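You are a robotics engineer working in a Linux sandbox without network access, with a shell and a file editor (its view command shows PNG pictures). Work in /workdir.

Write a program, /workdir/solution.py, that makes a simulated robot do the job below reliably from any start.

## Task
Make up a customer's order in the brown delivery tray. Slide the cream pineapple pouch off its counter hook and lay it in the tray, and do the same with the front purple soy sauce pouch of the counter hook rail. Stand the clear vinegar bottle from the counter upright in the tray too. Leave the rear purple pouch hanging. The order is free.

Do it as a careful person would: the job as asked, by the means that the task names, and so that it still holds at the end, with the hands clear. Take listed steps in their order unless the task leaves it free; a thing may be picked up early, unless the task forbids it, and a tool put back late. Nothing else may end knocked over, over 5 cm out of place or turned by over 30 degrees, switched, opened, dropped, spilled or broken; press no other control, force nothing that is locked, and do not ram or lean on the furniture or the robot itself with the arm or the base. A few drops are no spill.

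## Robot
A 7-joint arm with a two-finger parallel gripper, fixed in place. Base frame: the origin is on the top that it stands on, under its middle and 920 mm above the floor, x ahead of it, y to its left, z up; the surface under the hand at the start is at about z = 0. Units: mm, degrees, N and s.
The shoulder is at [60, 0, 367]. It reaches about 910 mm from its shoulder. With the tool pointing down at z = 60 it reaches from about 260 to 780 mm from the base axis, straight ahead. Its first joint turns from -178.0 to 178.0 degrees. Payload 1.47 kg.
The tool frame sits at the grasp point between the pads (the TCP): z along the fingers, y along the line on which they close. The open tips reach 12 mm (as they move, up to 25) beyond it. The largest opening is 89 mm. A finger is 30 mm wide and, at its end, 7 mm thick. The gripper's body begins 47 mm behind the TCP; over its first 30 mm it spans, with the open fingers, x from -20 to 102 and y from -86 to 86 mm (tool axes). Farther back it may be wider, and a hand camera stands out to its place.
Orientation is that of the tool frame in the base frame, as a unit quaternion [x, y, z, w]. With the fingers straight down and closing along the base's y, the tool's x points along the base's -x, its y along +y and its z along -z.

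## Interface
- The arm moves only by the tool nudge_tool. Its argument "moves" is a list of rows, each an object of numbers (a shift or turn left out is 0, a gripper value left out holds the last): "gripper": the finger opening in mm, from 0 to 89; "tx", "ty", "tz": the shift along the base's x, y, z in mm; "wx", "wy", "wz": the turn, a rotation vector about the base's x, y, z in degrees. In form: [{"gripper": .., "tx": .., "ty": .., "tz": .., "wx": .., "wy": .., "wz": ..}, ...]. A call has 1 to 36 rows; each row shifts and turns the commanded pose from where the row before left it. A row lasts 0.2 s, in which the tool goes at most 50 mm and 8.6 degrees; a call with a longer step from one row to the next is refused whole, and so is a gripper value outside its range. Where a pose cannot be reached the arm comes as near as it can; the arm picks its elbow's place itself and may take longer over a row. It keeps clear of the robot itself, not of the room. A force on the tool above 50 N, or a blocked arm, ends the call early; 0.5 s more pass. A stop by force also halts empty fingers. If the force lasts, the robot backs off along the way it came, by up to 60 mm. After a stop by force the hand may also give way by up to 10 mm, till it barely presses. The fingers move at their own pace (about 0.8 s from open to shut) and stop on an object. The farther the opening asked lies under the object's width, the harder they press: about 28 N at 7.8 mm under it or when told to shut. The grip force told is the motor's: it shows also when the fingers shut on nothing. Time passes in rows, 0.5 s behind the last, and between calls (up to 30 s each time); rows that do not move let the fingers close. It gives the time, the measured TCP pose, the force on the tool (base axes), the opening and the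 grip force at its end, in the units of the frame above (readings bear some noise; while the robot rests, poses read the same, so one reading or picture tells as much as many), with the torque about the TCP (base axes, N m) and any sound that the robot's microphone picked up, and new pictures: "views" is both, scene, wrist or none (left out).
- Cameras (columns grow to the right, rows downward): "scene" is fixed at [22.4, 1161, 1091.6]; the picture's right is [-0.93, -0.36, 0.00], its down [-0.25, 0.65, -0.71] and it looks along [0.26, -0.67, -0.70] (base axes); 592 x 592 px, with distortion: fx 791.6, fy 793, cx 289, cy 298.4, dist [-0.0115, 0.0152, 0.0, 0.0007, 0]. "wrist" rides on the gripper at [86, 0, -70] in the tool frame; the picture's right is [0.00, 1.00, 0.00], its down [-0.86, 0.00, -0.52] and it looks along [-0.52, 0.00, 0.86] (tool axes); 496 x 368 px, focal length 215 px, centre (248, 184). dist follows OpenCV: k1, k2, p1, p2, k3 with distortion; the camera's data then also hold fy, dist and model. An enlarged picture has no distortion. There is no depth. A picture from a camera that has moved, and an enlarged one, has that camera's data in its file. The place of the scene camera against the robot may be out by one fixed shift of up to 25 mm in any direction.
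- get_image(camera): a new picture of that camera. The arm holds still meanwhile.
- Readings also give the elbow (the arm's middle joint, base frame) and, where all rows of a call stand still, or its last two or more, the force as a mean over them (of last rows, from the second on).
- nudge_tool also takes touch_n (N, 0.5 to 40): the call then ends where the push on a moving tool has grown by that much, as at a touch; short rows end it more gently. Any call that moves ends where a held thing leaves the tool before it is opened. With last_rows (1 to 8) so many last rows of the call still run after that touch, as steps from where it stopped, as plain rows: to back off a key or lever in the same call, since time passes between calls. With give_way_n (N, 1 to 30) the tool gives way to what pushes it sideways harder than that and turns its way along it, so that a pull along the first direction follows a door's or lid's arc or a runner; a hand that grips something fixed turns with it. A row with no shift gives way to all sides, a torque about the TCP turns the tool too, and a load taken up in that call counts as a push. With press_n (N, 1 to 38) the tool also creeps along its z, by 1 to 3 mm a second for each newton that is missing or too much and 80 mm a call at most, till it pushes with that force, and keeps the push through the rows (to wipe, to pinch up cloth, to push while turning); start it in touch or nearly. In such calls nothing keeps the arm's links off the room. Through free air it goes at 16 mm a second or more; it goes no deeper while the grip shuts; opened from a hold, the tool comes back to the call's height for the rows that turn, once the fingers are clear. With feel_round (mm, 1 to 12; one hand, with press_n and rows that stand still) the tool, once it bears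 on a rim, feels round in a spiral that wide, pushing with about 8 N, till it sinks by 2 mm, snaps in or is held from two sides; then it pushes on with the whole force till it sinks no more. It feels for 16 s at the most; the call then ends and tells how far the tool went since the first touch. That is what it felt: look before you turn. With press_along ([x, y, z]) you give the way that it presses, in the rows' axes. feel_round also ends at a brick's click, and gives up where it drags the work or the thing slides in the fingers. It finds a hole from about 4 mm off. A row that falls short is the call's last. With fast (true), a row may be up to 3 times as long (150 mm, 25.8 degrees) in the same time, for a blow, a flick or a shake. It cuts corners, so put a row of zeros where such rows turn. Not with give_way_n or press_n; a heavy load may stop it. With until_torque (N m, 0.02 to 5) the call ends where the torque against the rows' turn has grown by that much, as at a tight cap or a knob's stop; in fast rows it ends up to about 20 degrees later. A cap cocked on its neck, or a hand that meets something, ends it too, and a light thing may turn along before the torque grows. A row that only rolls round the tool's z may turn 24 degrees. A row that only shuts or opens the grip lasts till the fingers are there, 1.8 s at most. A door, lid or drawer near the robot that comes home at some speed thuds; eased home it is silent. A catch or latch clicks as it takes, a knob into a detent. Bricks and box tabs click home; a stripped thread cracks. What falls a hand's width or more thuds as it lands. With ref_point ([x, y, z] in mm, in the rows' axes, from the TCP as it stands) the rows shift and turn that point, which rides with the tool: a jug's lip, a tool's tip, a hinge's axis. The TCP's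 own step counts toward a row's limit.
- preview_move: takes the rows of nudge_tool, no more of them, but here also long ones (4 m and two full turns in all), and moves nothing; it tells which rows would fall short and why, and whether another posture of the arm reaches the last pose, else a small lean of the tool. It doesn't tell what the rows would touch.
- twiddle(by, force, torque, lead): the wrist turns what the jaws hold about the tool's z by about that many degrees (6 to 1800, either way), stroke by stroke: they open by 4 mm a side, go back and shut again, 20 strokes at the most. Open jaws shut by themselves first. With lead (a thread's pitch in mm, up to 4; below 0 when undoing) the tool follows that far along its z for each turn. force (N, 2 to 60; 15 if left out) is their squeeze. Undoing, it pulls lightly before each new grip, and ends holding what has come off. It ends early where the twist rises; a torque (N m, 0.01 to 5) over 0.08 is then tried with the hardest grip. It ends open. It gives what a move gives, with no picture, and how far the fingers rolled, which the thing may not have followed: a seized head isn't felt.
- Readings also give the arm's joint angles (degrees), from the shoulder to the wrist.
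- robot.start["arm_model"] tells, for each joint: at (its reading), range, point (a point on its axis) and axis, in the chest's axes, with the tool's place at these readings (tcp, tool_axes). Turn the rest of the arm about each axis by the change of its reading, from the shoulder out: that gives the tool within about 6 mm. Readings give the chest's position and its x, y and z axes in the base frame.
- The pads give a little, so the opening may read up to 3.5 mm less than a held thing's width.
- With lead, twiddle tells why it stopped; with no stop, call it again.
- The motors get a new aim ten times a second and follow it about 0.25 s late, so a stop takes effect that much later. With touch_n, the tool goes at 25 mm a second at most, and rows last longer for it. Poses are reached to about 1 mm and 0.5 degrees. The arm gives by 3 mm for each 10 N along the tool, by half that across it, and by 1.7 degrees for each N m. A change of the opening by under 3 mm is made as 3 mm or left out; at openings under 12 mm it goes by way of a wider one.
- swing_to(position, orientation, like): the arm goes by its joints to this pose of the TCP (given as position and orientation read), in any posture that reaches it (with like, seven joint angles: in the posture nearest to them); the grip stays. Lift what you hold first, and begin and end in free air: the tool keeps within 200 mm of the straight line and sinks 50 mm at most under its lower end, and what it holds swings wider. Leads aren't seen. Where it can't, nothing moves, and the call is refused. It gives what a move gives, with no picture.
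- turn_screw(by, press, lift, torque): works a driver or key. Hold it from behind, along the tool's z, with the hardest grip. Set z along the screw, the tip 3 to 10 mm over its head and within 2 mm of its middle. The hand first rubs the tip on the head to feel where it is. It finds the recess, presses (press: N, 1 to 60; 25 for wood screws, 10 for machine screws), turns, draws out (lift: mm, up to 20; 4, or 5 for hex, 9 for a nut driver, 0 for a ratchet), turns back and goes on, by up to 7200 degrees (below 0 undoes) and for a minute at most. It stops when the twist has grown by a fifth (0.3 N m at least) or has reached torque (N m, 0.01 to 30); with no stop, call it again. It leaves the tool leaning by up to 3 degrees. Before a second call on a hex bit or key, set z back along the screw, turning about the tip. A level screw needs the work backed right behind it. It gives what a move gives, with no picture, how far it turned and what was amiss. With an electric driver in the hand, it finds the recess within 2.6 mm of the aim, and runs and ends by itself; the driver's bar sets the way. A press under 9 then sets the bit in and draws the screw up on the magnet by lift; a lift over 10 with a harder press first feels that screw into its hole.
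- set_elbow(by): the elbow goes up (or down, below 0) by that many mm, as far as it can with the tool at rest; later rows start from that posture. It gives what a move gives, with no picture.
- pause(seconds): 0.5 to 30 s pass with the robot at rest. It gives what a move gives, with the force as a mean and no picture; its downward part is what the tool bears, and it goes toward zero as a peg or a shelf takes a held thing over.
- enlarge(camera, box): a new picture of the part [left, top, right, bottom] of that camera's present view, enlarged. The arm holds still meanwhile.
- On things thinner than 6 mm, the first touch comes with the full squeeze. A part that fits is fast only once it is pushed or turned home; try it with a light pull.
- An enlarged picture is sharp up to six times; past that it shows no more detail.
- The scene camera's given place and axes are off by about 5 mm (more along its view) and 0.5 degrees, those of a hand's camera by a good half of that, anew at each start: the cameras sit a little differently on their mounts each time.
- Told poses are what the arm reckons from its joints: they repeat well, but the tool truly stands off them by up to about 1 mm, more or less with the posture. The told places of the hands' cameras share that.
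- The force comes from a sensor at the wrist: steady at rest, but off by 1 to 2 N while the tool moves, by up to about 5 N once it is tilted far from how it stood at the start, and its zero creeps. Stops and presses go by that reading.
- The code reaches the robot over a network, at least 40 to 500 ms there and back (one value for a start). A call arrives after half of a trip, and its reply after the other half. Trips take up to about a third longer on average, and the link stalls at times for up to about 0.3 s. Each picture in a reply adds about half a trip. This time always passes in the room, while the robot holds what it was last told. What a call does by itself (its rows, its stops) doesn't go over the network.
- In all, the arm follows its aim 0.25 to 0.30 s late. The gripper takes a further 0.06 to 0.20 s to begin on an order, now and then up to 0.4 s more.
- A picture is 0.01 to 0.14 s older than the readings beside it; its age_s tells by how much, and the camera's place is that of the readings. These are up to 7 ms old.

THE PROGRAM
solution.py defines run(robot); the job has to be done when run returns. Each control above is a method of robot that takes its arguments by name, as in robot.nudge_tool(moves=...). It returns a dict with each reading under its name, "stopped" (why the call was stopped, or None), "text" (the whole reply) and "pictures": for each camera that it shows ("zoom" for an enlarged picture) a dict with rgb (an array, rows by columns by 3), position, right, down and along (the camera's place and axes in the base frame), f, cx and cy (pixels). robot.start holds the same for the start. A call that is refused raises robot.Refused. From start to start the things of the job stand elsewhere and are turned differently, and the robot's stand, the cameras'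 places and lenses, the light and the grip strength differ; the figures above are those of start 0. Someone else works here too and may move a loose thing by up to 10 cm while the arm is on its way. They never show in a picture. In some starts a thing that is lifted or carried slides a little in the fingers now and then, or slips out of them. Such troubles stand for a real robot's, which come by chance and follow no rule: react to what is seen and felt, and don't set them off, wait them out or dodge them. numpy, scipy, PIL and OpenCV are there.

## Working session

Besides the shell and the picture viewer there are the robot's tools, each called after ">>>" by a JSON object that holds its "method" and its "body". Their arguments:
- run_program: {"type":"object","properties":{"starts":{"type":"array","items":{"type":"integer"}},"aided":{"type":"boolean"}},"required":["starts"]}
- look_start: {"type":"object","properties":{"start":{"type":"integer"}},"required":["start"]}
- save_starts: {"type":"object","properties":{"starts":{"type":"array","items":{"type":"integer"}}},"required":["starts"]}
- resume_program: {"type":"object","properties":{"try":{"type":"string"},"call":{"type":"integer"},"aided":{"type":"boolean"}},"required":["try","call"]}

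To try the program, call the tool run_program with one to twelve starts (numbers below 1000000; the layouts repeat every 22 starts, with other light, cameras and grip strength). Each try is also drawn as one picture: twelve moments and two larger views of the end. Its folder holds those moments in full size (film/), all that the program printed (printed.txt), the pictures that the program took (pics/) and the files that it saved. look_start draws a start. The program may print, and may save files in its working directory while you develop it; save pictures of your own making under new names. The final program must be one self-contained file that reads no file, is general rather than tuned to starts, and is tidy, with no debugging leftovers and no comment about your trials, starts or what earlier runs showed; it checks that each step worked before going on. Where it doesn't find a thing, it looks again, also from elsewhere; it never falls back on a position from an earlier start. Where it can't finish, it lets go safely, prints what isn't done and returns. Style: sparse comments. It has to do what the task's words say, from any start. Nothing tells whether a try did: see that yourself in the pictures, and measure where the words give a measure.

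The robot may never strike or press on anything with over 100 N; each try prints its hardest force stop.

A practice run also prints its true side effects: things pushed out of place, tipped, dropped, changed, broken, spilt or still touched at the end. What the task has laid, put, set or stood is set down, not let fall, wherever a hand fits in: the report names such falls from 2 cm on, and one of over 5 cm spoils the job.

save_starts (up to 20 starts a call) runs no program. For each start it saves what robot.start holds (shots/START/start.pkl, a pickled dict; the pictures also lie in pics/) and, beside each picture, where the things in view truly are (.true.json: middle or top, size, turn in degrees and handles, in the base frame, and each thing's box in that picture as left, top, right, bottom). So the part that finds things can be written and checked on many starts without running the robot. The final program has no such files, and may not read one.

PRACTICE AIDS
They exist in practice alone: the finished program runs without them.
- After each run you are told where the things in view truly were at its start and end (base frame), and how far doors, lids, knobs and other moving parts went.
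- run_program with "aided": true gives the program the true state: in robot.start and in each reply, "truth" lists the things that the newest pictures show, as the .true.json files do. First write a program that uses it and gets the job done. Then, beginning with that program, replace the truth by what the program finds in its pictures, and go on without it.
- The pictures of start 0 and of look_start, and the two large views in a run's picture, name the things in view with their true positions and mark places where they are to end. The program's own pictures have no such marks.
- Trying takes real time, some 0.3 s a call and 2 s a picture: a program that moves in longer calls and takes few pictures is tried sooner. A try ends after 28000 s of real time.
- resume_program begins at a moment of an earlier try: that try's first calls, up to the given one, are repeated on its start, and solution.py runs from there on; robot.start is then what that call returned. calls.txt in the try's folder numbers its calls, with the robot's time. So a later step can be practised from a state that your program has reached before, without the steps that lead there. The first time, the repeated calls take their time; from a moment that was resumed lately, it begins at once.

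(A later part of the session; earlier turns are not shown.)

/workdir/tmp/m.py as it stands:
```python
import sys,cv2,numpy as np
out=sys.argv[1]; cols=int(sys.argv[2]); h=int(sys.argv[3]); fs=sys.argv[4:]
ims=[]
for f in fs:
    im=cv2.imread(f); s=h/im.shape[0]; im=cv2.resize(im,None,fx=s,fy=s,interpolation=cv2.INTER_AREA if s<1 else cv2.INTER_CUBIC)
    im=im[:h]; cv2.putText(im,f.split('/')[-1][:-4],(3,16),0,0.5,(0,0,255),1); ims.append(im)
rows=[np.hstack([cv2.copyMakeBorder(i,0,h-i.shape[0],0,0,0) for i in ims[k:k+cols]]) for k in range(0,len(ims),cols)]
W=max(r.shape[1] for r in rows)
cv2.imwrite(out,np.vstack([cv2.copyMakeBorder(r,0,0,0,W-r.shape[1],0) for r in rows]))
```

```bash
cd /workdir && cat src/c_world.py src/d_plan.py
```

```text
# ---------------------------------------------------------------- the things and where they are

TRAY_HALF, TRAY_RIM, TRAY_FLOOR = np.array([117.5, 235.0]), 40.0, 4.0
BOTTLE_RADIUS, CAP_MIDDLE, CAP_WIDTH = 34.5, 183.5, 31.0
BAR_LOW, BAR_HIGH, BAR_THICK, POST, WALL = 285.0, 315.0, 7.0, 362.5, 92.0
# A hook's root, bend and tip, from the spot on the counter under its root.
WIRE = np.array([(0, 0, 283), (-172, 0, 291.4), (-187.8, 0, 302)], float)
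OUTWARD = unit(WIRE[1] - WIRE[0])
HOOK_STAND_OFF, POUCH_PITCH = 12.0, 35.0
# Pouch axes: x through it, y across, z toward its top, a thin flap from z = fold on. It hangs rolled about x.
POUCHES = {'soy': dict(half=np.array([13, 43, 92.5]), hole=np.array([0, -35, 85.0]), fold=37.0, roll=-18.0, sag=0.3),
           'pineapple': dict(half=np.array([11, 52.5, 75]), hole=np.array([0, 0, 68.0]), fold=30.0, roll=0.0, sag=0.18)}


def on_hook(name, out):
    """The pose, in its hook's axes, of a pouch that hangs `out` mm from the root."""
    R = turn((1, 0, 0), POUCHES[name]['roll'])
    return pose(WIRE[0] + out * OUTWARD - R @ POUCHES[name]['hole'], R)


def pouch_box(name, T):
    half = POUCHES[name]['half']
    return box(T, half - half[0], half[0])


def pouch_balls(name, T):
    thick, wide, high = POUCHES[name]['half']
    balls = ball_grid((0,), np.linspace(8 - wide, wide - 8, 4), np.linspace(8 - high, high - 8, 6), thick)
    return np.column_stack([apply(T, balls[:, :3]), balls[:, 3]])


def bottle_balls(T):
    balls = np.array([(0, 0, z, BOTTLE_RADIUS + 1) for z in (35, 60, 90, 120)]
                     + [(*(26 * heading(a)[:2]), 9, 9) for a in range(0, 360, 45)])
    return np.column_stack([apply(T, balls[:, :3]), balls[:, 3]])


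class World:
    """What is known of the counter. The rail's x points to the window, its y along the bar."""

    def __init__(self):
        self.rail = self.tray = self.bottle = self.rear = None
        self.hooks, self.hanging, self.lying = {}, {}, {}

    def fixtures(self):
        def block(x, y, z):
            low, high = np.array([x, y, z], float).T
            return box(self.rail @ pose((low + high) / 2), (high - low) / 2)

        found = [block((-900, 200), (-1300, 1300), (-100, 0)), block((WALL, 300), (-1300, 1300), (0, 1500)),
                 block((0, BAR_THICK), (-POST - 20, POST + 20), (BAR_LOW, BAR_HIGH))]
        for side in (-1, 1):
            found.append(block((3, 33), (side * POST - 14, side * POST + 14), (0, BAR_HIGH + 6)))
            # Past the rail's ends the counter isn't surveyed: the arm stays high there.
            beyond = sorted((side * (POST + 235), side * 1300))
            found += [block((-720, WALL), beyond, (0, 190)), block((-40, WALL), beyond, (0, 600))]
        for hook in self.hooks.values():
            root, bend, tip = apply(hook, WIRE)
            found += [rod(root, bend, 3), rod(bend, tip, 3), box(hook @ pose(WIRE[0] + (7, 0, 12)), (12, 16, 35))]
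        if len(self.hooks) < len(POUCHES):
            found.append(block((-230, 0), (-POST, POST), (0, WIRE[2, 2])))
        return found

    def rim(self):
        x, y = TRAY_HALF - 3
        return ([box(self.tray @ pose((s * x, 0, TRAY_RIM / 2)), (3, y, TRAY_RIM / 2)) for s in (-1, 1)]
                + [box(self.tray @ pose((0, s * y, TRAY_RIM / 2)), (x, 3, TRAY_RIM / 2)) for s in (-1, 1)]
                + [box(self.tray, (x, y, TRAY_FLOOR))])

    def thing(self, name):
        if name == 'bottle' and self.bottle is not None:
            return [rod(apply(self.bottle, 30 * UP), apply(self.bottle, 122 * UP), BOTTLE_RADIUS + 3),
                    rod(apply(self.bottle, 150 * UP), apply(self.bottle, 180 * UP), 22)]
        if name == 'rear' and self.rear is not None:
            return [pouch_box('soy', self.rear)]
        return [pouch_box(name, place[name]) for place in (self.hanging, self.lying) if name in place]

    def obstacles(self, *but):
        things = [b for name in ('bottle', 'rear', *POUCHES) if name not in but for b in self.thing(name)]
        return self.fixtures() + self.rim() + things

    def in_tray(self, points):
        """How far the points lie inside the tray's walls."""
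        local = apply(np.linalg.inv(self.tray), points)
        return (TRAY_HALF - 6 - np.abs(local[..., :2])).min(-1)

    def delivered(self, name):
        T = self.bottle if name == 'bottle' else self.lying.get(name)
        return T is not None and self.in_tray(T[:3, 3]) > 22


# ---------------------------------------------------------------- planning

SHUT, POUCH_OPENING, LOOSE_OPENING, CAP_OPENING, WIDE_OPEN = 0.0, 24.0, 40.0, 60.0, 89.0
CARRY_HEIGHT = 54.0


class Leg:
    """A straight piece of motion: where it ends for each candidate, and what it has to keep clear of."""

    def __init__(self, ends, opening, obstacles, near=(), load=None, margin=4.0):
        self.ends, self.opening, self.margin = np.asarray(ends), opening, margin
        self.obstacles, self.near, self.load = obstacles, near, load


class Batch:
    """Candidate motions; those that can't be reached or would hit something drop out."""

    def __init__(self, model, index, q):
        self.model, self.index, self.q = model, index, q
        self.marks = np.zeros((len(q), 0, 7))
        self.spare, self.ease = np.full(len(q), 30.0), np.full(len(q), 25.0)

    def keep(self, which):
        for name in ('index', 'q', 'marks', 'spare', 'ease'):
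            setattr(self, name, getattr(self, name)[which])

    def mark(self):
        self.marks = np.concatenate([self.marks, self.q[:, None]], 1)
        return self

    def back_to(self, mark):
        self.q = self.marks[:, mark]
        return self

    def run(self, *legs):
        for leg in legs:
            if not len(self.q):
                break
            shift, spin = difference(self.model.tcp(self.q), leg.ends[self.index])
            steps = int(max(np.linalg.norm(shift, axis=1).max() / 35, np.linalg.norm(spin, axis=1).max() / 0.17)) + 1
            for left in range(steps, 0, -1):
                goal = between(self.model.tcp(self.q), leg.ends[self.index], 1 / left)
                q, reached = self.model.solve(goal, self.q, 3)
                reached &= np.abs(q - self.q).max(1) < 0.5
                self.q = q
                spare = self.model.clearance(q, leg.opening, leg.obstacles, leg.load, leg.near) - leg.margin
                self.spare, self.ease = np.minimum(self.spare, spare), np.minimum(self.ease, self.model.comfort(q))
                self.keep(reached & (self.spare > 0) & (self.ease > 3))
                if not len(self.q):
                    break
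        return self

    def ranked(self, costs, q_now, mark):
        """Order of the candidates, counting tight places and the way from the present posture to a mark."""
        way = np.degrees(np.abs(self.marks[:, mark] - q_now)) @ (1, 1, 1, 1, 0.6, 0.6, 0.3)
        return np.argsort(costs[self.index] + 0.03 * way + 120 / (self.spare + 4) + 100 / (self.ease + 2))


def candidates(model, leg):
    """All postures that reach the leg's ends without a collision."""
    hand = hand_balls(leg.opening)
    free = np.flatnonzero(gap(apply(leg.ends, hand[:, :3]), hand[:, 3], [*leg.obstacles, *leg.near]) > leg.margin)
    if not len(free):
        return Batch(model, free, np.zeros((0, 7)))
    index, q = model.postures(leg.ends[free])
    return Batch(model, free[index], q).run(leg)


def route(model, start, goal, opening, obstacles, load=None):
    """Postures that lead from start to goal by straight joint moves clear of the obstacles, or None."""
    rng = np.random.default_rng(0)
    ends = np.array([start, goal])
    at_ends = model.clearance(ends, opening, obstacles, load)
    mixed = np.r_[np.zeros(20), np.ones(20), rng.random(60)][:, None]
    seeds = start + (goal - start) * mixed
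    aims = model.tcp(seeds)
    aims = shifted(aims, rng.normal(0, 70, (100, 3)) + UP * rng.uniform(0, 250, (100, 1)))
    vias = model.solve(aims, seeds, 5)[0]
    nodes = np.vstack([ends, vias[model.clearance(vias, opening, obstacles, load) > 35]])
    length = np.linalg.norm((nodes[:, None] - nodes) * (1, 1, 1, 1, 0.6, 0.6, 0.3), axis=-1) + 0.15
    cleared = set()
    for _ in range(250):
        distance, before = csgraph.dijkstra(length, indices=0, return_predecessors=True)
        if not np.isfinite(distance[1]):
            break
        path = [1]
        while path[0] != 0:
            path.insert(0, before[path[0]])
        for a, b in zip(path, path[1:]):
            if (a, b) in cleared:
                continue
            qs = np.linspace(nodes[a], nodes[b], int(np.abs(nodes[b] - nodes[a]).max() / 0.035) + 2)
            away = np.linalg.norm(model.tcp(qs)[:, None, :3, 3] - model.tcp(ends)[:, :3, 3], axis=-1)
            needed = np.minimum(25, (at_ends - 2 + 0.12 * away).min(1))
            if (model.clearance(qs, opening, obstacles, load) < needed).any():
                length[a, b] = length[b, a] = 0
                break
            cleared.add((a, b))
        else:
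            return nodes[path[1:]]
    return None


def routed(arm, batch, costs, mark, opening, obstacles, load=None, fits=lambda k: True):
    """Yields the best candidates to whose marked posture a way leads from where the arm is: (number, way)."""
    seen = set()
    for k in batch.ranked(costs, arm.q, mark) if len(batch.q) else ():
        if batch.index[k] not in seen and len(seen) < 25:
            seen.add(batch.index[k])
            way = route(arm.model, arm.q, batch.marks[k, mark], opening, obstacles, load) if fits(k) else None
            if way is not None:
                yield batch.index[k], way


def backed(T, distance):
    return shifted(T, -distance * T[..., :3, 2])


def slide_path(world, name, held):
    """Tool poses that lead the pouch's hole along the wire, up its bent end and well clear of the tip."""
    root, bend, tip = apply(world.hooks[name], WIRE)
    T = world.hanging[name]
    out, end = unit(bend - root), tip - bend
    hole = apply(T, POUCHES[name]['hole'])
    run = out * ((bend - hole) @ out)
    stations = ((0.4 * run, 2, 0), (run - 25 * out, 2, 0), (run, 2, 14), (run + end / 2, 3, 24),
                (run + end + 12 * unit(end), 5, 24), (run + end + 50 * unit(end), 14, 10))
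    return [pose(hole + by + lift * UP, turn(np.cross(out, UP), lean)) @ shifted(T, -hole) @ np.linalg.inv(held)
            for by, lift, lean in stations]


def pouch_approach(world, name, held, twist):
    """Tool poses before and at a grip, turned about the finger tips so that the wrist stays away from the rail."""
    T = world.hanging[name]
    square = T @ np.linalg.inv(held)
    tips = apply(square, (0, 0, tip_reach(0)))
    grip = pose(tips, turn(np.cross(square[:3, 2], T[:3, 0]), twist)) @ pose(-tips) @ square
    return shifted(grip, -70 * square[:3, 2]), grip


def pinch(name, side, pitch, offset, flip):
    """A pouch's pose in the tool when the pads hold its flap right next to the hole, or None if they'd miss it."""
    shape = POUCHES[name]
    upright = turn((1, 0, 0), -shape['roll'])
    z = upright @ (0, -side * np.cos(np.radians(pitch)), -np.sin(np.radians(pitch)))
    beside = upright @ (0, side * np.sin(np.radians(pitch)), -np.cos(np.radians(pitch)))
    pad = np.array([a * z + b * beside for a, b in product(range(-38, 0, 4), range(-14, 15, 4))])
    for past in range(8, 69, 4):
        tips = shape['hole'] + offset * beside + past * z
        if (tips + pad)[:, 2].min() < shape['fold'] - 3:
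            break
        if (np.abs(tips + pad) < shape['half']).all(1).mean() > 0.8:
            return np.linalg.inv(pose(tips - tip_reach(0) * z, axes(z, np.array([flip, 0, 0]))))
    return None


def sagged(name, held):
    """Off its hook the pouch turns in the pinch, by `sag` degrees for each mm that the pads are beside the hole."""
    shape = POUCHES[name]
    pads = apply(np.linalg.inv(held), (0, 0, 8))
    lever = (turn((1, 0, 0), shape['roll']) @ (pads - shape['hole']))[1]
    return held @ pose(pads, turn((1, 0, 0), shape['sag'] * lever)) @ pose(-pads)


def askew(held):
    """Degrees between the fingers and the length of the pouch that they hold."""
    return np.degrees(np.arccos(min(1, -held[2, 2])))


def plan_pouch_grip(arm, world, name):
    """Yields pinches on a hanging pouch's top: (way, grip, the poses that slide it off, its pose in the tool)."""
    options, costs = [], []
    for side, pitch, offset, flip in product((-1, 1), range(20, 126, 7), (27, 33), (-1, 1)):
        held = pinch(name, side, pitch, offset, flip)
        for twist in (0, 8, 16, 24, 32) if held is not None else ():
            options.append((held, twist))
            costs.append(0.35 * twist + 0.5 * max(askew(held), 20) + 0.5 * offset - 6 * held[0, 2])
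    befores, grips = np.swapaxes([pouch_approach(world, name, *option) for option in options], 0, 1)
    slides = np.array([slide_path(world, name, held) for held, _ in options])
    rest, near = world.obstacles(name, 'rear'), world.thing('rear')
    batch = candidates(arm.model, Leg(grips, POUCH_OPENING, rest, near)).mark()
    batch.run(Leg(befores, POUCH_OPENING, rest, near)).mark().run(Leg(grips, POUCH_OPENING, rest, near))
    batch.run(*(Leg(slides[:, k], 2, rest, near, margin=0) for k in range(slides.shape[1])))
    for i, way in routed(arm, batch, np.array(costs), 1, POUCH_OPENING, world.obstacles()):
        yield way, grips[i], slides[i], sagged(name, options[i][0])


def drape(name, held, flat, slope, roll):
    """Tool poses that set a hanging pouch's foot down and then lay it over into the pose `flat`.

    Its top flap ends at `slope`, with the hand's side raised by `roll`. The pouch is bent only across its width
    and never pushed together: twisted or buckled, the flap can catch on a finger.
    """
    tool = flat @ np.linalg.inv(held)
    along = flat[:3, 2]
    hinge = np.cross(along, UP)
    body = POUCHES[name]['half'][2] + POUCHES[name]['fold']
    foot = flat[:3, 3] * (1, 1, 0) + TRAY_FLOOR * UP - (POUCHES[name]['half'][2] + 12) * along
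    fold = apply(flat, POUCHES[name]['fold'] * UP)
    raising = -roll if tool[:3, 2] @ hinge > 0 else roll
    poses = []
    for lean, bend, rise, pull, share in ((90, 90, 45, 0, 0), (90, 90, 5, 0, 0), (68, 60 + slope / 3, 4, 0, 0),
                                          (45, 30 + slope / 1.5, 5, 2, 0), (24, slope, 7, 4, 0.5), (0, slope, 14, 8, 1)):
        at = foot + turn(hinge, lean) @ along * body + (rise + 0.8 * roll * share) * UP + pull * along
        poses.append(pose(at, turn(along, -raising * share) @ turn(hinge, bend)) @ pose(-fold) @ tool)
    return poses


def withdrawal(T, flat):
    """Where the opened fingers have brushed the flap flat, where they are off it, and where they are well clear."""
    T = shifted(T, 30 * flat[..., :3, 2])
    return backed(T, 4), backed(T, 70), shifted(backed(T, 70), 50 * UP)


def tray_places(world, name):
    """Poses for a pouch that lies in the tray, and how little each is wanted."""
    thick, wide, high = POUCHES[name]['half']
    turns = [turn(UP, yaw) @ turn((0, 1, 0), 90 * face) for yaw, face in product(range(0, 360, 15), (-1, 1))]
    flats = world.tray @ np.array([pose((x, y, TRAY_FLOOR + thick), R)
                                   for x, y, R in product(range(-45, 46, 15), range(-165, 166, 15), turns)])
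    corners = corners_of((0,), (-wide, wide), (-high, high))
    flats = flats[world.in_tray(apply(flats, corners)).min(1) > 4]
    # The foot may land beside its place, as the pouch swings in the pinch; the limp top may touch a wall.
    needed = np.vstack([corners_of((0,), (-wide - 22, wide + 22), (-high - 4,)), corners_of((0,), (-wide, wide), (high - 15,))])
    points = apply(flats, pouch_balls(name, np.eye(4))[:, :3])
    to_bottle = gap(points, thick, world.thing('bottle'))
    to_pouch = gap(points[:, :, None], thick, [b for other in POUCHES if other != name for b in world.thing(other)])
    room = np.min([world.in_tray(apply(flats, needed)).min(1), to_bottle, np.maximum(to_pouch.min(1), 0) + 8], 0)
    wish = 300 / np.clip(room + 10, 5, 40) + 150 * (to_pouch < 0).mean(1)
    if not all(world.delivered(other) for other in POUCHES if other != name):
        lengthwise = apply(np.linalg.inv(world.tray) @ flats, corners)[..., 1]
        free = [TRAY_HALF[1] + lengthwise.min(1), TRAY_HALF[1] - lengthwise.max(1)]
        if world.delivered('bottle'):
            free[int(apply(np.linalg.inv(world.tray), world.bottle[:3, 3])[1] > 0)] -= 130
        wish += 0.25 * np.maximum(0, 250 - np.maximum(*free))
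    return flats[to_bottle > 12], wish[to_bottle > 12]


def plan_lay(arm, world, name, held):
    """Yields ways to lay a pouch that is at `held` in the tool: (way, tool poses, the pouch's last pose)."""
    flats, wish = tray_places(world, name)
    order = np.argsort(wish + np.random.default_rng(0).uniform(0, 8, len(wish)))
    everything = world.obstacles(name)
    for best in np.split(order[:5000], (300, 800, 1500, 2500, 3700)):
        options = list(product(best, ((55, 0), (70, 0), (88, 0), (88, 12), (88, 22))))
        if not options:
            break
        paths = np.array([drape(name, held, flats[k], *shape) for k, shape in options])
        costs = np.array([wish[k] + 0.15 * slope + 0.8 * roll for k, (slope, roll) in options])
        legs = [Leg(paths[:, k], 2, everything) for k in range(paths.shape[1])]
        leaving = withdrawal(paths[:, -1], flats[[k for k, _ in options]])
        batch = candidates(arm.model, Leg(paths[:, -1], POUCH_OPENING, everything)).run(*legs[-2::-1]).mark()
        batch.run(*legs[1:], *(Leg(ends, POUCH_OPENING, everything) for ends in leaving))
        for i, way in routed(arm, batch, costs, 0, 2, everything, pouch_balls(name, held)):
            yield way, paths[i], flats[options[i][0]]


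def plan_lowering(arm, obstacles):
    """The lowest pose straight under the tool, down to the height of a lying pouch's flap, that the arm can take."""
    ends = shifted(np.array([arm.pose] * 12), np.linspace(min(0, 55 - arm.pose[2, 3]), 0, 12)[:, None] * UP)
    batch = Batch(arm.model, np.arange(len(ends)), np.tile(arm.q, (len(ends), 1))).run(Leg(ends, 2, obstacles, margin=0))
    return ends[batch.index.min(initial=len(ends) - 1)]


def plan_carry(model, world, held, q):
    """Low, level ways for the bottle into the tray as lists of tool poses, the best first."""
    start = model.tcp(q)
    foot = start @ held
    load, everything = bottle_balls(held), world.obstacles('bottle')
    spots = apply(world.tray, [(x, y, TRAY_FLOOR) for x, y in product((-55, 0, 55), range(-172, 173, 43))])
    others = [b for name in POUCHES for b in world.thing(name)]
    spots = spots[gap(spots[:, None] + 12 * UP, BOTTLE_RADIUS + 12, others) > 0]
    wish = -0.06 * np.linalg.norm((spots - model.point[0])[:, :2], axis=1) + 0.08 * spots @ world.rail[:3, 0]
    spots, wish = spots[np.argsort(wish)[:5]], np.sort(wish)[:5]
    pulls = [np.zeros(3)] + [-d * world.rail[:3, :3] @ heading(a) for d in (120, 240) for a in (-50, 0, 50)]
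    paths, costs = [], []
    for (spot, cost), pull, lift, yaw in product(zip(spots, wish), pulls, (12, CARRY_HEIGHT), range(-120, 121, 30)):
        def carried(position, height, angle):
            return pose((*position[:2], height), turn(UP, angle) @ foot[:3, :3]) @ np.linalg.inv(held)

        via = foot[:3, 3] + pull
        paths.append([carried(foot[:3, 3], max(lift, foot[2, 3]), 0), carried(via, lift, 0), carried(via, CARRY_HEIGHT, 0),
                      carried(spot, CARRY_HEIGHT, yaw), carried(spot, TRAY_FLOOR + 8, yaw)])
        length = np.linalg.norm(pull) + np.linalg.norm(spot - via)
        costs.append(cost + 0.01 * length + 0.02 * abs(yaw) + 3 * (lift < CARRY_HEIGHT))
    if not paths:
        return []
    paths, costs = np.array(paths), np.array(costs)
    batch = Batch(model, np.arange(len(paths)), np.tile(q, (len(paths), 1))).mark()
    batch.run(Leg(paths[:, 0], CAP_WIDTH, everything),
              *(Leg(paths[:, k], CAP_WIDTH, everything, load=load) for k in range(1, 5)))
    batch.run(Leg(backed(paths[:, 4], 70), CAP_OPENING, everything))
    return list(paths[batch.index[batch.ranked(costs, q, 0)[:8]]])


def cap_grip(foot, R):
    level = np.hypot(*R[:2, 2])
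    return pose(foot + (CAP_MIDDLE + 3 * level) * UP - (9 - 4 * level) * R[:, 2], R)


def plan_bottle_grip(arm, world):
    """Yields grips on the cap, as steep as there is room for, from which the bottle can be carried: (way, grip)."""
    grips, costs = [], []
    for pitch, yaw, flip in product((90, 75, 60, 45, 30, 15), range(0, 360, 15), (-1, 1)):
        z = heading(yaw) * np.cos(np.radians(pitch)) - UP * np.sin(np.radians(pitch))
        grips.append(cap_grip(world.bottle[:3, 3], axes(z, flip * heading(yaw + 90))))
        costs.append(0.08 * (90 - pitch))
    grips, costs = np.array(grips), np.array(costs)
    rest = world.obstacles('bottle')
    batch = candidates(arm.model, Leg(grips, CAP_OPENING, rest, margin=7)).mark()
    batch.run(Leg(backed(grips, 70), CAP_OPENING, rest, margin=7)).mark().back_to(0)
    batch.run(Leg(shifted(grips, 15 * UP), CAP_WIDTH, rest, margin=7))

    def can_carry(k):
        return plan_carry(arm.model, world, np.linalg.inv(grips[batch.index[k]]) @ world.bottle, batch.marks[k, 0])

    for i, way in routed(arm, batch, costs, 1, CAP_OPENING, world.obstacles(), fits=can_carry):
        yield way, grips[i]


def viewpoints(world, target, distance, *angles):
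    """Places at these (azimuth from the rail's front, elevation) about the target."""
    return [target + distance * world.rail[:3, :3] @ turn(UP, -a) @ turn((0, 1, 0), e) @ (-1, 0, 0) for a, e in angles]


def plan_look(arm, obstacles, target, eyes, right):
    """Yields ways to where the hand camera sees the target above the fingers, from the first eyes in reach."""
    poses, costs = [], []
    for (rank, eye), roll in product(enumerate(eyes), range(0, 360, 20)):
        along = unit(target - eye)
        R = axes(along, turn(along, roll) @ (0.01, 0, 1)) @ turn((1, 0, 0), -14)
        poses.append(pose(eye, R) @ np.linalg.inv(CAMERA_IN_TOOL))
        costs.append(4 * rank - 40 * R[:, 0] @ right)
    batch = candidates(arm.model, Leg(poses, arm.width, obstacles, margin=30)).mark()
    for _, way in routed(arm, batch, np.array(costs), 0, arm.width, obstacles):
        yield way
```

```bash
cd /workdir && cat src/c2_sight.py tmp/dev.py
```

```text
# ---------------------------------------------------------------- seeing

CAP_RIMS = np.array([CAP_WIDTH / 2 * heading(a) + z * UP for a, z in product(range(0, 360, 20), (-8.5, 8.5))])
SEEN = dict(rail=0.18, tray=0.25, cap=0.5, pouch=0.33, wire=0.18, lying=0.4)


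def ramp(value, zero, one):
    return np.clip((value - zero) / (one - zero), 0, 1)


def white_balance(rgb):
    """Gains that give the picture's greyish parts the counter's warm grey."""
    usable = rgb[(rgb.max(2) > 60) & (rgb.max(2) < 245)][::5]
    gain = np.ones(3)
    for _ in range(4):
        tint = usable * gain / (usable * gain).max(1, keepdims=True)
        greys = tint[tint.min(1) > 0.68]
        if len(greys) > 400:
            gain *= (1, 0.93, 0.865) / np.median(greys, 0)
    return gain / gain.min()


def colour_maps(rgb):
    """How well each pixel fits the colours of the things."""
    hue, sat, value = cv2.split(cv2.cvtColor(rgb / 259, cv2.COLOR_RGB2HSV))
    hue, light = (hue + 60) % 360 - 60, value / np.percentile(value, 60)

    def hues(low, high, soft=4):
        return ramp(hue, low - soft, low) * ramp(hue, high + soft, high)

    green = cv2.GaussianBlur(np.log(rgb) @ np.float32([-0.6, 1, -0.4]), (0, 0), 0.8)
    ridges = cv2.morphologyEx(np.log(rgb.min(2)), cv2.MORPH_TOPHAT, np.ones((9, 9), np.uint8))
    red_to_blue, blue_to_green = rgb[..., 0] / rgb[..., 2], rgb[..., 2] / rgb[..., 1]
    vivid = ramp(sat, 0.58, 0.72)
    reddish = ramp(green, -0.05, -0.14) * ramp(blue_to_green, 0.74, 0.84) * ramp(red_to_blue, 1.0, 1.15)
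    return {'rail': ramp(green, 0.01, 0.06) * ramp(light, 0.95, 0.7) * ramp(red_to_blue, 1.55, 1.35),
            'tray': hues(21, 39) * ramp(sat, 0.33, 0.42) * ramp(sat, 0.85, 0.75),
            'cap': (hues(44 - 5 * vivid, 66) * ramp(sat + 0.25 * ramp(value, 0.85, 0.97), 0.38, 0.5)
                    * ramp(light + 0.3 * vivid, 0.5, 0.7)),
            'soy': reddish,
            'lying soy': reddish * ramp(hue, 8, 3),
            'pineapple': hues(2, 17) * ramp(sat, 0.38, 0.5) * ramp(light, 0.4, 0.6),
            'lying pineapple': hues(8, 17, 3) * ramp(sat, 0.26, 0.34) * ramp(light, 0.5, 0.7),
            'cream': hues(31, 70, 8) * ramp(sat, 0.18, 0.28),
            'dark': ramp(np.log(value), 0, -3),
            'wire': ramp(ridges, 0.03, 0.5) * ramp(sat, 0.35, 0.2)}


class View:
    def __init__(self, picture, gain=None):
        self.camera = pose(picture['position'], np.column_stack([picture[k] for k in ('right', 'down', 'along')]))
        self.focal = np.array([picture['f'], picture.get('fy', picture['f'])])
        self.centre = np.array([picture['cx'], picture['cy']]) - 0.5
        rgb = np.ascontiguousarray(picture['rgb'])
        if picture.get('dist') is not None:
            K = np.array([[self.focal[0], 0, self.centre[0]], [0, self.focal[1], self.centre[1]], [0, 0, 1]])
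            rgb = cv2.undistort(rgb, K, np.array(picture['dist'], float))
        rgb = cv2.GaussianBlur(rgb.astype(np.float32), (0, 0), 0.7) + 4
        self.gain = white_balance(rgb) if gain is None else gain
        self.maps, self.blurred = colour_maps(np.minimum(rgb * self.gain, 259).astype(np.float32)), {}

    def project(self, points):
        local = (points - self.camera[:3, 3]) @ self.camera[:3, :3]
        return self.centre + self.focal * local[..., :2] / np.maximum(local[..., 2:], 1e-3)

    def on_plane(self, pixel, height):
        ray = self.camera[:3, :3] @ (*((pixel - self.centre) / self.focal), 1)
        return self.camera[:3, 3] + ray * (height - self.camera[2, 3]) / min(ray[2], -1e-3)

    def sample(self, colour, points, blur):
        """The colour map's values where the points appear; nan outside the picture."""
        if (colour, blur) not in self.blurred:
            self.blurred[colour, blur] = cv2.GaussianBlur(self.maps[colour], (0, 0), blur)
        pixels = np.moveaxis(self.project(points)[..., ::-1], -1, 0)
        return ndimage.map_coordinates(self.blurred[colour, blur], pixels, order=1, cval=np.nan)


# A pattern is a list of parts (view, colour, points that show the colour, points that don't), in a thing's axes.

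def pairs(view, colour, points, *offsets):
    points = np.asarray(points, float)
    return view, colour, np.vstack([points] * len(offsets)), np.vstack([points + by for by in offsets])


def outline(view, colour, T, corners, *margins):
    """The colour shows just inside the outline of a convex thing at about T, and not just outside."""
    eye = apply(np.linalg.inv(T), view.camera[:3, 3])
    rays = unit(corners - eye) @ axes(corners.mean(0) - eye, np.array([0.3, 0.8, 0.1]))
    ring = corners[cv2.convexHull(np.float32(rays[:, :2] / (1 + rays[:, 2:])), returnPoints=False)[:, 0]]
    on, off = [], []
    for (a, b), margin in product(zip(ring, np.roll(ring, -1, 0)), margins):
        out = unit(np.cross(b - a, a - eye))
        out *= margin * np.sign(out @ (a - corners.mean(0)))
        edge = np.linspace(a, b, int(np.linalg.norm(b - a) / np.ptp(corners, axis=0).max() * 10) + 3)[1:-1]
        on.append(edge - out)
        off.append(edge + out)
    return view, colour, np.vstack(on), np.vstack(off)


def contrast(pattern, T, blur=0.8):
    """How well the pattern fits at the poses T, from -1 to 1."""
    return np.mean([np.nan_to_num(view.sample(colour, apply(T, on), blur) - view.sample(colour, apply(T, off), blur)).mean(-1)
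                    for view, colour, on, off in pattern], 0)


def search(score, centre, span, count=1500):
    """The best values within the span about the centre, and their score."""
    rng = np.random.default_rng(0)
    centre, span = np.asarray(centre, float), np.asarray(span, float)
    pool = centre + span * rng.uniform(-1, 1, (count, len(span)))
    step = 1.5 * span / count ** (1 / np.count_nonzero(span))
    for _ in range(9):
        marks = np.concatenate([score(pool[k:k + 4000]) for k in range(0, len(pool), 4000)])
        best = pool[np.argsort(-marks)[:20]]
        moved = np.repeat(best, 15, 0) + step * rng.normal(size=(300, len(span)))
        pool, step = np.vstack([best, np.clip(moved, centre - span, centre + span)]), 0.65 * step
    return best[0], marks.max()


def level_poses(values):
    """Poses on the counter from rows of x, y and yaw."""
    values = np.asarray(values, float)
    T = pose(values * (1, 1, 0))
    T[..., :3, :3] = Rotation.from_rotvec(np.radians(values[..., 2:]) * UP).as_matrix()
    return T


def refine(pattern, T, span, blur=0.8, count=1500):
    """The pose within a span of x, y and yaw about T where the pattern fits best, and how well."""
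    values, mark = search(lambda v: contrast(pattern, T @ level_poses(v), blur), (0, 0, 0), span, count)
    return T @ level_poses(values), mark


def mount_error(views):
    """The shift, in its own axes, that puts the hand camera where it sees the wide open fingers as it does."""
    fingers = [apply(np.linalg.inv(CAMERA_IN_TOOL), corners_of((-14, 14), (44.5 * side, 51 * side), (-22, 11)))
               for side in (-1, 1)]
    patterns = [[outline(view, 'dark', view.camera, finger, 0.8) for finger in fingers] for view in views]
    return pose(search(lambda by: sum(contrast(pattern, view.camera @ pose(-by)) for view, pattern in zip(views, patterns)),
                       (0, 0, 0), (7, 7, 7), 4000)[0])


def rail_pattern(views, margin):
    bar = [(BAR_THICK / 2, y, (BAR_LOW + BAR_HIGH) / 2) for y in np.linspace(-POST, POST, 14)]
    posts = [(17, side * POST, z) for side, z in product((-1, 1), range(50, 251, 50))]
    return ([pairs(view, 'rail', bar, *(0.7 * margin * corners_of((-1, 1), (0,), (-1, 1)))) for view in views]
            + [pairs(view, 'rail', posts, *(margin * heading(a) for a in range(0, 360, 90))) for view in views])


def find_rail(views):
    def placed(v):
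        return level_poses(v * (0, 0, 1)) @ level_poses(v * (1, 1, 0))

    pattern = rail_pattern(views, 90)
    values, _ = search(lambda v: contrast(pattern, placed(v), 7), (600, 0, 0), (350, 700, 180), 60000)
    return follow_rail(views, placed(values))


def follow_rail(views, T):
    T, _ = refine(rail_pattern(views, 50), T, (70, 70, 8), 3)
    return refine(rail_pattern(views, 26), T, (20, 20, 3), 1.5)


def fit_rail(view, T):
    T, mark = follow_rail([view], refine(rail_pattern([view], 70), T, (250, 350, 30), 5, 30000)[0])
    parts = [corners_of((0, BAR_THICK), (-POST - 12, POST + 12), (BAR_LOW, BAR_HIGH))]
    for y in (-POST, POST):
        parts += [corners_of((6, 31), (y - 12.5, y + 12.5), (30, BAR_LOW)), corners_of((-24, 60), (y - 25, y + 25), (0, 4))]
    return refine([outline(view, 'rail', T, part, 4, 9) for part in parts], T, (20, 20, 3), 1.0)[0], mark


def tray_pattern(view, T, *margins):
    x, y = TRAY_HALF
    return [outline(view, 'tray', T, corners_of((-x, x), (-y, y), (0, TRAY_RIM)), *margins)]


def find_tray(views):
    x, y = TRAY_HALF - 50
    edges = [(np.linspace((side * x, -y, 20), (side * x, y, 20), 8), (side * 100, 0, 0)) for side in (-1, 1)]
    edges += [(np.linspace((-x, side * y, 20), (x, side * y, 20), 5), (0, side * 100, 0)) for side in (-1, 1)]
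    pattern = [pairs(view, 'tray', *edge) for view, edge in product(views, edges)]
    T, _ = refine(pattern, pose((100, 0, 0)), (800, 900, 90), 5, 30000)
    return max((fit_tray(view, T, 50) for view in views), key=lambda fit: fit[1])


def fit_tray(view, T, reach):
    T, _ = refine(tray_pattern(view, T, 12, 30), T, (reach, reach, reach / 4), 2, 6000)
    return refine(tray_pattern(view, T, 3, 7), T, (20, 20, 4))


def cap_pattern(view, cap):
    margin = max(2, 1.5 * np.linalg.norm(cap - view.camera[:3, 3]) / view.focal[0])
    return [outline(view, 'cap', pose(cap), CAP_RIMS, margin, 2 * margin)]


def find_cap(view, height, near, reach):
    """The middle of a yellow cap that stands at this height within reach of `near`, or None."""
    mask = cv2.morphologyEx((view.maps['cap'] > 0.4).astype(np.uint8), cv2.MORPH_CLOSE, np.ones((3, 3), np.uint8))
    best, found = SEEN['cap'], None
    for contour in cv2.findContours(mask, cv2.RETR_EXTERNAL, cv2.CHAIN_APPROX_SIMPLE)[0]:
        m = cv2.moments(cv2.convexHull(contour))
        if m['m00'] < 20:
            continue
        cap = view.on_plane(np.array([m['m10'], m['m01']]) / m['m00'], height)
        expected = cv2.contourArea(cv2.convexHull(np.float32(view.project(cap + CAP_RIMS))))
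        if np.linalg.norm((cap - near)[:2]) < reach and 0.45 * expected < m['m00'] < 1.7 * expected:
            T, mark = refine(cap_pattern(view, cap), pose(cap), (10, 10, 0), count=300)
            if mark > best:
                best, found = mark, T[:3, 3]
    return found


def print_pattern(view, name, T, margin):
    """The print on the front of a pouch at T: the soy's purple and cream halves, the pineapple's orange top."""
    across = np.array([0, margin, 0])
    if name == 'soy':
        seam = np.array([(-12 + max(z, 0) ** 2 / 750, 4, z) for z in range(-50, 81, 10)])
        parts = [('soy', seam + across, seam - across), ('cream', seam - across, seam + across)]
    else:
        band = np.array([(-1, y, 65) for y in range(-45, 46, 10)])
        ends = corners_of((-1,), (-1, 1), range(58, 73, 3))
        below = band - (2, 0, 12 + margin)
        parts = [('pineapple', band, below), ('cream', below, band), ('pineapple', band, band + (10 + margin) * UP),
                 ('pineapple', ends * (1, 51 - margin, 1), ends * (1, 54 + margin, 1))]
    return [(view, colour, apply(T, on), apply(T, off)) for colour, on, off in parts]


def find_hook(view, rail, name):
    """The pose of the hook that a pouch hangs on, or None."""
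    middle = rail @ pose((-HOOK_STAND_OFF, 0, 0))
    T, mark = refine(print_pattern(view, name, on_hook(name, 85), 12), middle, (80, POST, 0), 1.5, 5000)
    x, y, _ = apply(np.linalg.inv(middle), T[:3, 3])
    return fit_hook(view, middle @ pose((0, y, 0)), 85 - x, (4, 35, 1)) if mark > SEEN['pouch'] else None


def fit_hook(view, hook, out, span):
    shaft, end = np.linspace(WIRE[0] + out * OUTWARD, WIRE[1], 14), np.linspace(WIRE[1], WIRE[2], 5)[:-1]
    pattern = [pairs(view, 'wire', np.vstack([shaft, end, end]), (0, 5, 0), (0, -5, 0), (0, 0, 5), (0, 0, -5))]
    hook, mark = refine(pattern, refine(pattern, hook, span, 1.5, 3000)[0], (3, 3, 1))
    return hook if mark > SEEN['wire'] else None


def fit_pouch(view, hook, name):
    """How far out on its hook the foremost pouch hangs, and whether one shows at all."""
    pattern = [part for margin in (3, 7) for part in print_pattern(view, name, on_hook(name, 0), margin)]
    (out,), mark = search(lambda outs: contrast(pattern, hook @ pose(outs * OUTWARD), 1.5), [95], [85], 200)
    return out, mark > SEEN['pouch']


def find_lying(view, name, T, span):
    """The pose of a pouch that lies on either face within a span of x and y about T, and how well it fits."""
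    thick, wide, high = POUCHES[name]['half']
    points = corners_of((0,), np.arange(-wide - 12, wide + 16, 8), np.arange(-high - 12, high + 16, 8))
    _, y, z = points.T
    whole = (np.abs(y) < wide) & (np.abs(z) < high)
    front = (y > 4) | (z < -68) if name == 'soy' else np.abs(z) > 55
    label = (np.abs(y + 15) < 20) & (np.abs(z + 6) < 40)
    fits = []
    for face, printed in ((1, whole & front), (-1, whole & ~label)):
        flat = pose((0, 0, thick), turn((0, 1, 0), 90 * face))
        on, beyond, plain = (np.resize(apply(flat, points[part]), (printed.sum(), 3))
                             for part in (printed, ~whole, whole & ~printed))
        pattern = [(view, f'lying {name}', np.vstack([on] * 3), np.vstack([beyond, beyond[::-1], plain]))]
        found, mark = refine(pattern, refine(pattern, T, (*span, 180), 3, 12000)[0], (25, 25, 15))
        fits.append((found @ flat, mark))
    return max(fits, key=lambda fit: fit[1])




np.set_printoptions(precision=1,suppress=True,linewidth=170)
LOG=open('log.txt','w')
def note(*a):
    print(*a,file=LOG,flush=True)
def log(arm,what):
    r=arm.reading
    extra=[l for l in r['text'].split('\n') if l.split(':')[0] not in ('time','position','orientation','ft_force','moment','grip_width','grip_force','joint angles','elbow','chest position','chest axes') and not l.startswith('joints allow') and not l.startswith('mean force')]
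    extra=' | '.join(extra)[:400].split('; the commanded')[0]
    note(f"  {r['time']:.1f} {what} p{np.round(r['position']).astype(int).tolist()} F{r['ft_force']} w{r['grip_width']}/{r['grip_force']:.0f} q{np.round(r['joint angles']).astype(int).tolist()}".replace(', ',','),extra)
def dproj(c,P):
    d=np.asarray(P,float)-c['position']; z=d@c['along']
    return np.stack([c['cx']+c['f']*(d@c['right'])/z,c['cy']+c.get('fy',c['f'])*(d@c['down'])/z],-1)
def snap(robot,P,r,cam='scene'):
    c=robot.start['pictures']['scene'] if cam=='scene' else robot.get_image(camera='wrist')['pictures']['wrist']
    u=dproj(c,P); h=c['f']*r/((np.asarray(P)-c['position'])@c['along']); H,W=c['rgb'].shape[:2]
    u=np.clip(u,h,(W-h,H-h))
    rep=robot.enlarge(camera=cam,box=[float(v) for v in (u[0]-h,u[1]-h,u[0]+h,u[1]+h)])
    if 'truth' in rep: note('    truth',[(t['name'][:3],[int(v) for v in t['centre']],t.get('tilt')) for t in rep['truth'] if 'centre' in t and t['name'][:3] in ('soy','pin','vin')])
    return rep
import pickle
KEPT=[]
def keep(picture,view):
    KEPT.append((picture,view.camera,view.gain)); note('   view',len(KEPT)-1)
    pickle.dump(KEPT,open('views.pkl','wb'))
def tell(w):
    note('  world rail',w.rail[:2,3],round(azimuth(w.rail[:3,0]),1),'tray',w.tray[:2,3],round(azimuth(w.tray[:3,0]),1),'bottle',None if w.bottle is None else w.bottle[:2,3],
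         {n:(h[:2,3],round(azimuth(h[:3,0]),1)) for n,h in w.hooks.items()},{n:h[:3,3] for n,h in w.hanging.items()})
FLATS=[]
```

```bash
cd /workdir && ls runs/031_start125 runs/031_start125/pics && cat runs/031_start125/printed.txt | tail -90
```

```text
runs/031_start125:
calls.txt
film
film.png
flats.pkl
log.txt
pics
printed.txt
solution.py
views.pkl

runs/031_start125/pics:
000_scene.json
000_scene.png
000_wrist.json
000_wrist.png
004_wrist.json
004_wrist.png
006_scene.json
006_scene.png
012_wrist.json
012_wrist.png
017_wrist.json
017_wrist.png
022_scene.json
022_scene.png
030_scene.json
030_scene.png
040_wrist.json
040_wrist.png
041_scene.json
041_scene.png
046_wrist.json
046_wrist.png
049_wrist.json
049_wrist.png
059_zoom.json
059_zoom.png
069_scene.json
069_scene.png
075_scene.json
075_scene.png
078_zoom.json
078_zoom.png
081_wrist.json
081_wrist.png
090_wrist.json
090_wrist.png
091_scene.json
091_scene.png
096_wrist.json
096_wrist.png
098_wrist.json
098_wrist.png
107_zoom.json
107_zoom.png
116_scene.json
116_scene.png
121_scene.json
121_scene.png
123_zoom.json
123_zoom.png
127_wrist.json
127_wrist.png
135_wrist.json
135_wrist.png
136_scene.json
136_scene.png
The order is made up.
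```

```bash
cd /workdir && sed -n 60,135p runs/031_start125/log.txt | cut -c1-190; R=runs/031_start; python3 tmp/m.py tmp/v.png 4 420 ${R}125/pics/059_zoom.png ${R}125/pics/078_zoom.png ${R}125/pics/081_wrist.png ${R}125/pics/090_wrist.png $(ls ${R}127/pics/*zoom.png | head -2) $(ls ${R}127/pics/*wrist.png | sed -n 8,9p)
```

```text
tray check [ 1.1 -0.1  0. ] 0.1 0.59 False
flat [256.4 465.3  17. ] -0.18351118348565656 -1.0
  108.2 move p[289,435,55] F[-0.3,0.3,-0.5] w1.7/24 q[87,45,-34,139,143,74,-156] 
  109.8 grip 24.0 p[289,435,55] F[-0.1,0.0,-0.2] w23.9/0 q[87,45,-34,139,143,74,-156] 
  113.2 move p[320,372,87] F[-0.5,0.3,-1.1] w23.9/0 q[83,40,-42,145,131,79,-157] 
   view 6
  115.0 grip 0.0 p[320,373,87] F[-0.2,0.3,-0.2] w0.0/20 q[83,40,-42,145,131,79,-157] 
  116.8 move p[320,372,137] F[0.1,0.1,-0.2] w0.0/20 q[87,28,-48,149,125,71,-154] 
  118.8 swing dq 3.6 p[158,484,274] F[0.2,-0.1,-0.2] w0.0/20 q[80,16,-28,127,81,79,-138] 
  120.6 swing dq 1.0 p[116,452,390] F[0.2,0.0,-0.7] w0.0/20 q[78,6,-15,105,37,91,-122] 
  122.3 swing dq 7.3 p[196,410,568] F[-0.1,0.0,-0.3] w0.0/20 q[83,-5,-7,83,-7,100,-105] 
  124.1 grip 89.0 p[197,410,568] F[0.1,0.0,-0.2] w88.8/0 q[83,-5,-7,83,-7,100,-105] 
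   view 7
fine 0.41 0.73 [-0.4  2.   2.3]
lying soy 0.77 [292.5 412.1  13. ] [ 36.  -53.2  -4. ]
  world rail [579.5 411.3] 0.2 tray [240.7 420.5] -0.1 bottle [184.4 590.1] {'soy': (array([577.5, 688.5]), np.float64(0.6)), 'pineapple': (array([572.6, 391.1]), np.float64(0.4))} {'pineapp
  130.5 grip 24.0 p[197,410,568] F[-0.2,-0.1,-0.2] w23.9/0 q[83,-5,-7,83,-7,100,-105] 
  132.6 swing dq 9.3 p[332,428,508] F[-0.2,0.2,-0.3] w23.9/0 q[74,3,-12,86,-8,86,-118] 
  134.2 swing dq 1.6 p[473,390,440] F[-0.1,0.3,0.0] w23.9/0 q[46,10,2,89,-10,72,-131] 
   view 8
  138.6 swing dq 0.5 p[411,453,402] F[-0.3,0.2,0.1] w23.9/0 q[66,23,1,82,-39,87,-20] 
   view 9
  world rail [579.5 411.3] 0.2 tray [240.7 420.5] -0.1 bottle [184.4 590.1] {'soy': (array([577.5, 688.5]), np.float64(0.6)), 'pineapple': (array([573.5, 389.9]), np.float64(0.2))} {'pineapp
  142.5 swing dq 0.4 p[472,452,375] F[-0.5,0.1,0.1] w23.9/0 q[60,30,1,75,-36,83,63] 
  145.1 swing dq 0.2 p[535,442,346] F[-0.4,0.1,0.1] w23.9/0 q[53,36,1,68,-33,80,146] 
  148.8 move p[533,417,281] F[-0.4,0.0,0.5] w23.9/0 q[51,34,0,82,-34,68,151] 
  151.9 grip 0.0 p[534,417,283] F[1.1,0.1,2.6] w4.4/26 q[51,34,0,82,-34,68,151] 
  155.3 move p[487,418,286] F[-0.2,0.1,-1.2] w4.4/26 q[47,43,5,62,-16,92,142] 
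  159.3 move p[426,418,292] F[-0.1,0.3,-1.3] w1.7/25 q[50,33,6,76,-15,89,148] 
  161.4 move p[401,418,292] F[0.2,0.1,-1.1] w1.7/24 q[47,39,8,66,-7,100,142] 
  162.9 move p[394,417,299] F[0.0,0.0,-1.5] w1.7/24 q[45,46,10,54,-2,111,138] 
  164.8 move p[374,418,312] F[-0.1,-0.4,-1.3] w1.7/25 q[45,42,10,59,-1,110,140] 
  167.7 move p[343,417,342] F[0.1,0.0,-1.5] w1.7/25 q[51,27,9,77,-7,100,148] 
tray check [ 2.6 -1.9  0. ] 0.3 0.52 False
  171.5 swing dq 0.3 p[293,440,316] F[-0.2,0.0,-1.2] w1.7/25 q[62,25,6,84,-11,94,153] 
  172.8 swing dq 0.3 p[313,395,251] F[-0.2,0.2,-1.4] w1.7/25 q[63,20,2,102,-15,79,150] 
  174.2 swing dq 3.8 p[317,336,190] F[-0.3,0.2,-1.1] w1.7/25 q[61,16,0,120,-20,64,148] 
tray check [ 0.  -1.2  0. ] 0.6 0.54 False
flat [240.5 285.5  15. ] -165.06249646874588 0.9999999999999999
  179.8 move p[207,306,54] F[-0.8,0.0,-0.1] w1.7/25 q[71,26,1,136,-24,42,168] 
  181.4 grip 24.0 p[207,306,55] F[-0.1,0.0,0.0] w23.9/0 q[71,26,1,136,-24,42,168] 
  184.8 move p[168,327,118] F[-0.3,-0.1,0.0] w23.9/0 q[74,16,5,135,-18,53,168] 
   view 10
  186.5 grip 0.0 p[168,328,118] F[-0.2,-0.1,-0.3] w0.0/23 q[74,16,5,134,-18,53,168] 
  188.2 move p[168,327,168] F[-0.1,0.0,-0.4] w0.0/23 q[73,9,6,134,-16,60,165] 
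  190.9 swing dq 7.3 p[193,400,288] F[-0.3,-0.3,-0.2] w0.0/22 q[67,5,11,117,-13,74,75] 
  193.6 swing dq 11.6 p[202,428,428] F[-0.3,0.4,-0.4] w0.0/23 q[63,0,14,100,-10,87,-15] 
  196.3 swing dq 3.3 p[197,409,567] F[-0.2,0.0,-0.2] w0.0/23 q[72,-5,3,83,-6,100,-106] 
  198.2 grip 89.0 p[196,410,567] F[-0.1,-0.1,-0.2] w88.8/0 q[72,-5,3,83,-6,100,-106] 
   view 11
fine 0.42 0.72 [-0.4  2.   2.3]
lying soy 0.78 [291.2 412.2  13. ] [-1.3  0.1  0. ]
lying pineapple 0.86 [254.8 306.   11. ] [14.2 20.5 -4. ]
  world rail [579.5 411.3] 0.2 tray [240.7 420.6] -0.2 bottle [184.4 590.1] {'soy': (array([577.5, 688.5]), np.float64(0.6)), 'pineapple': (array([573.5, 389.9]), np.float64(0.2))} {}
```

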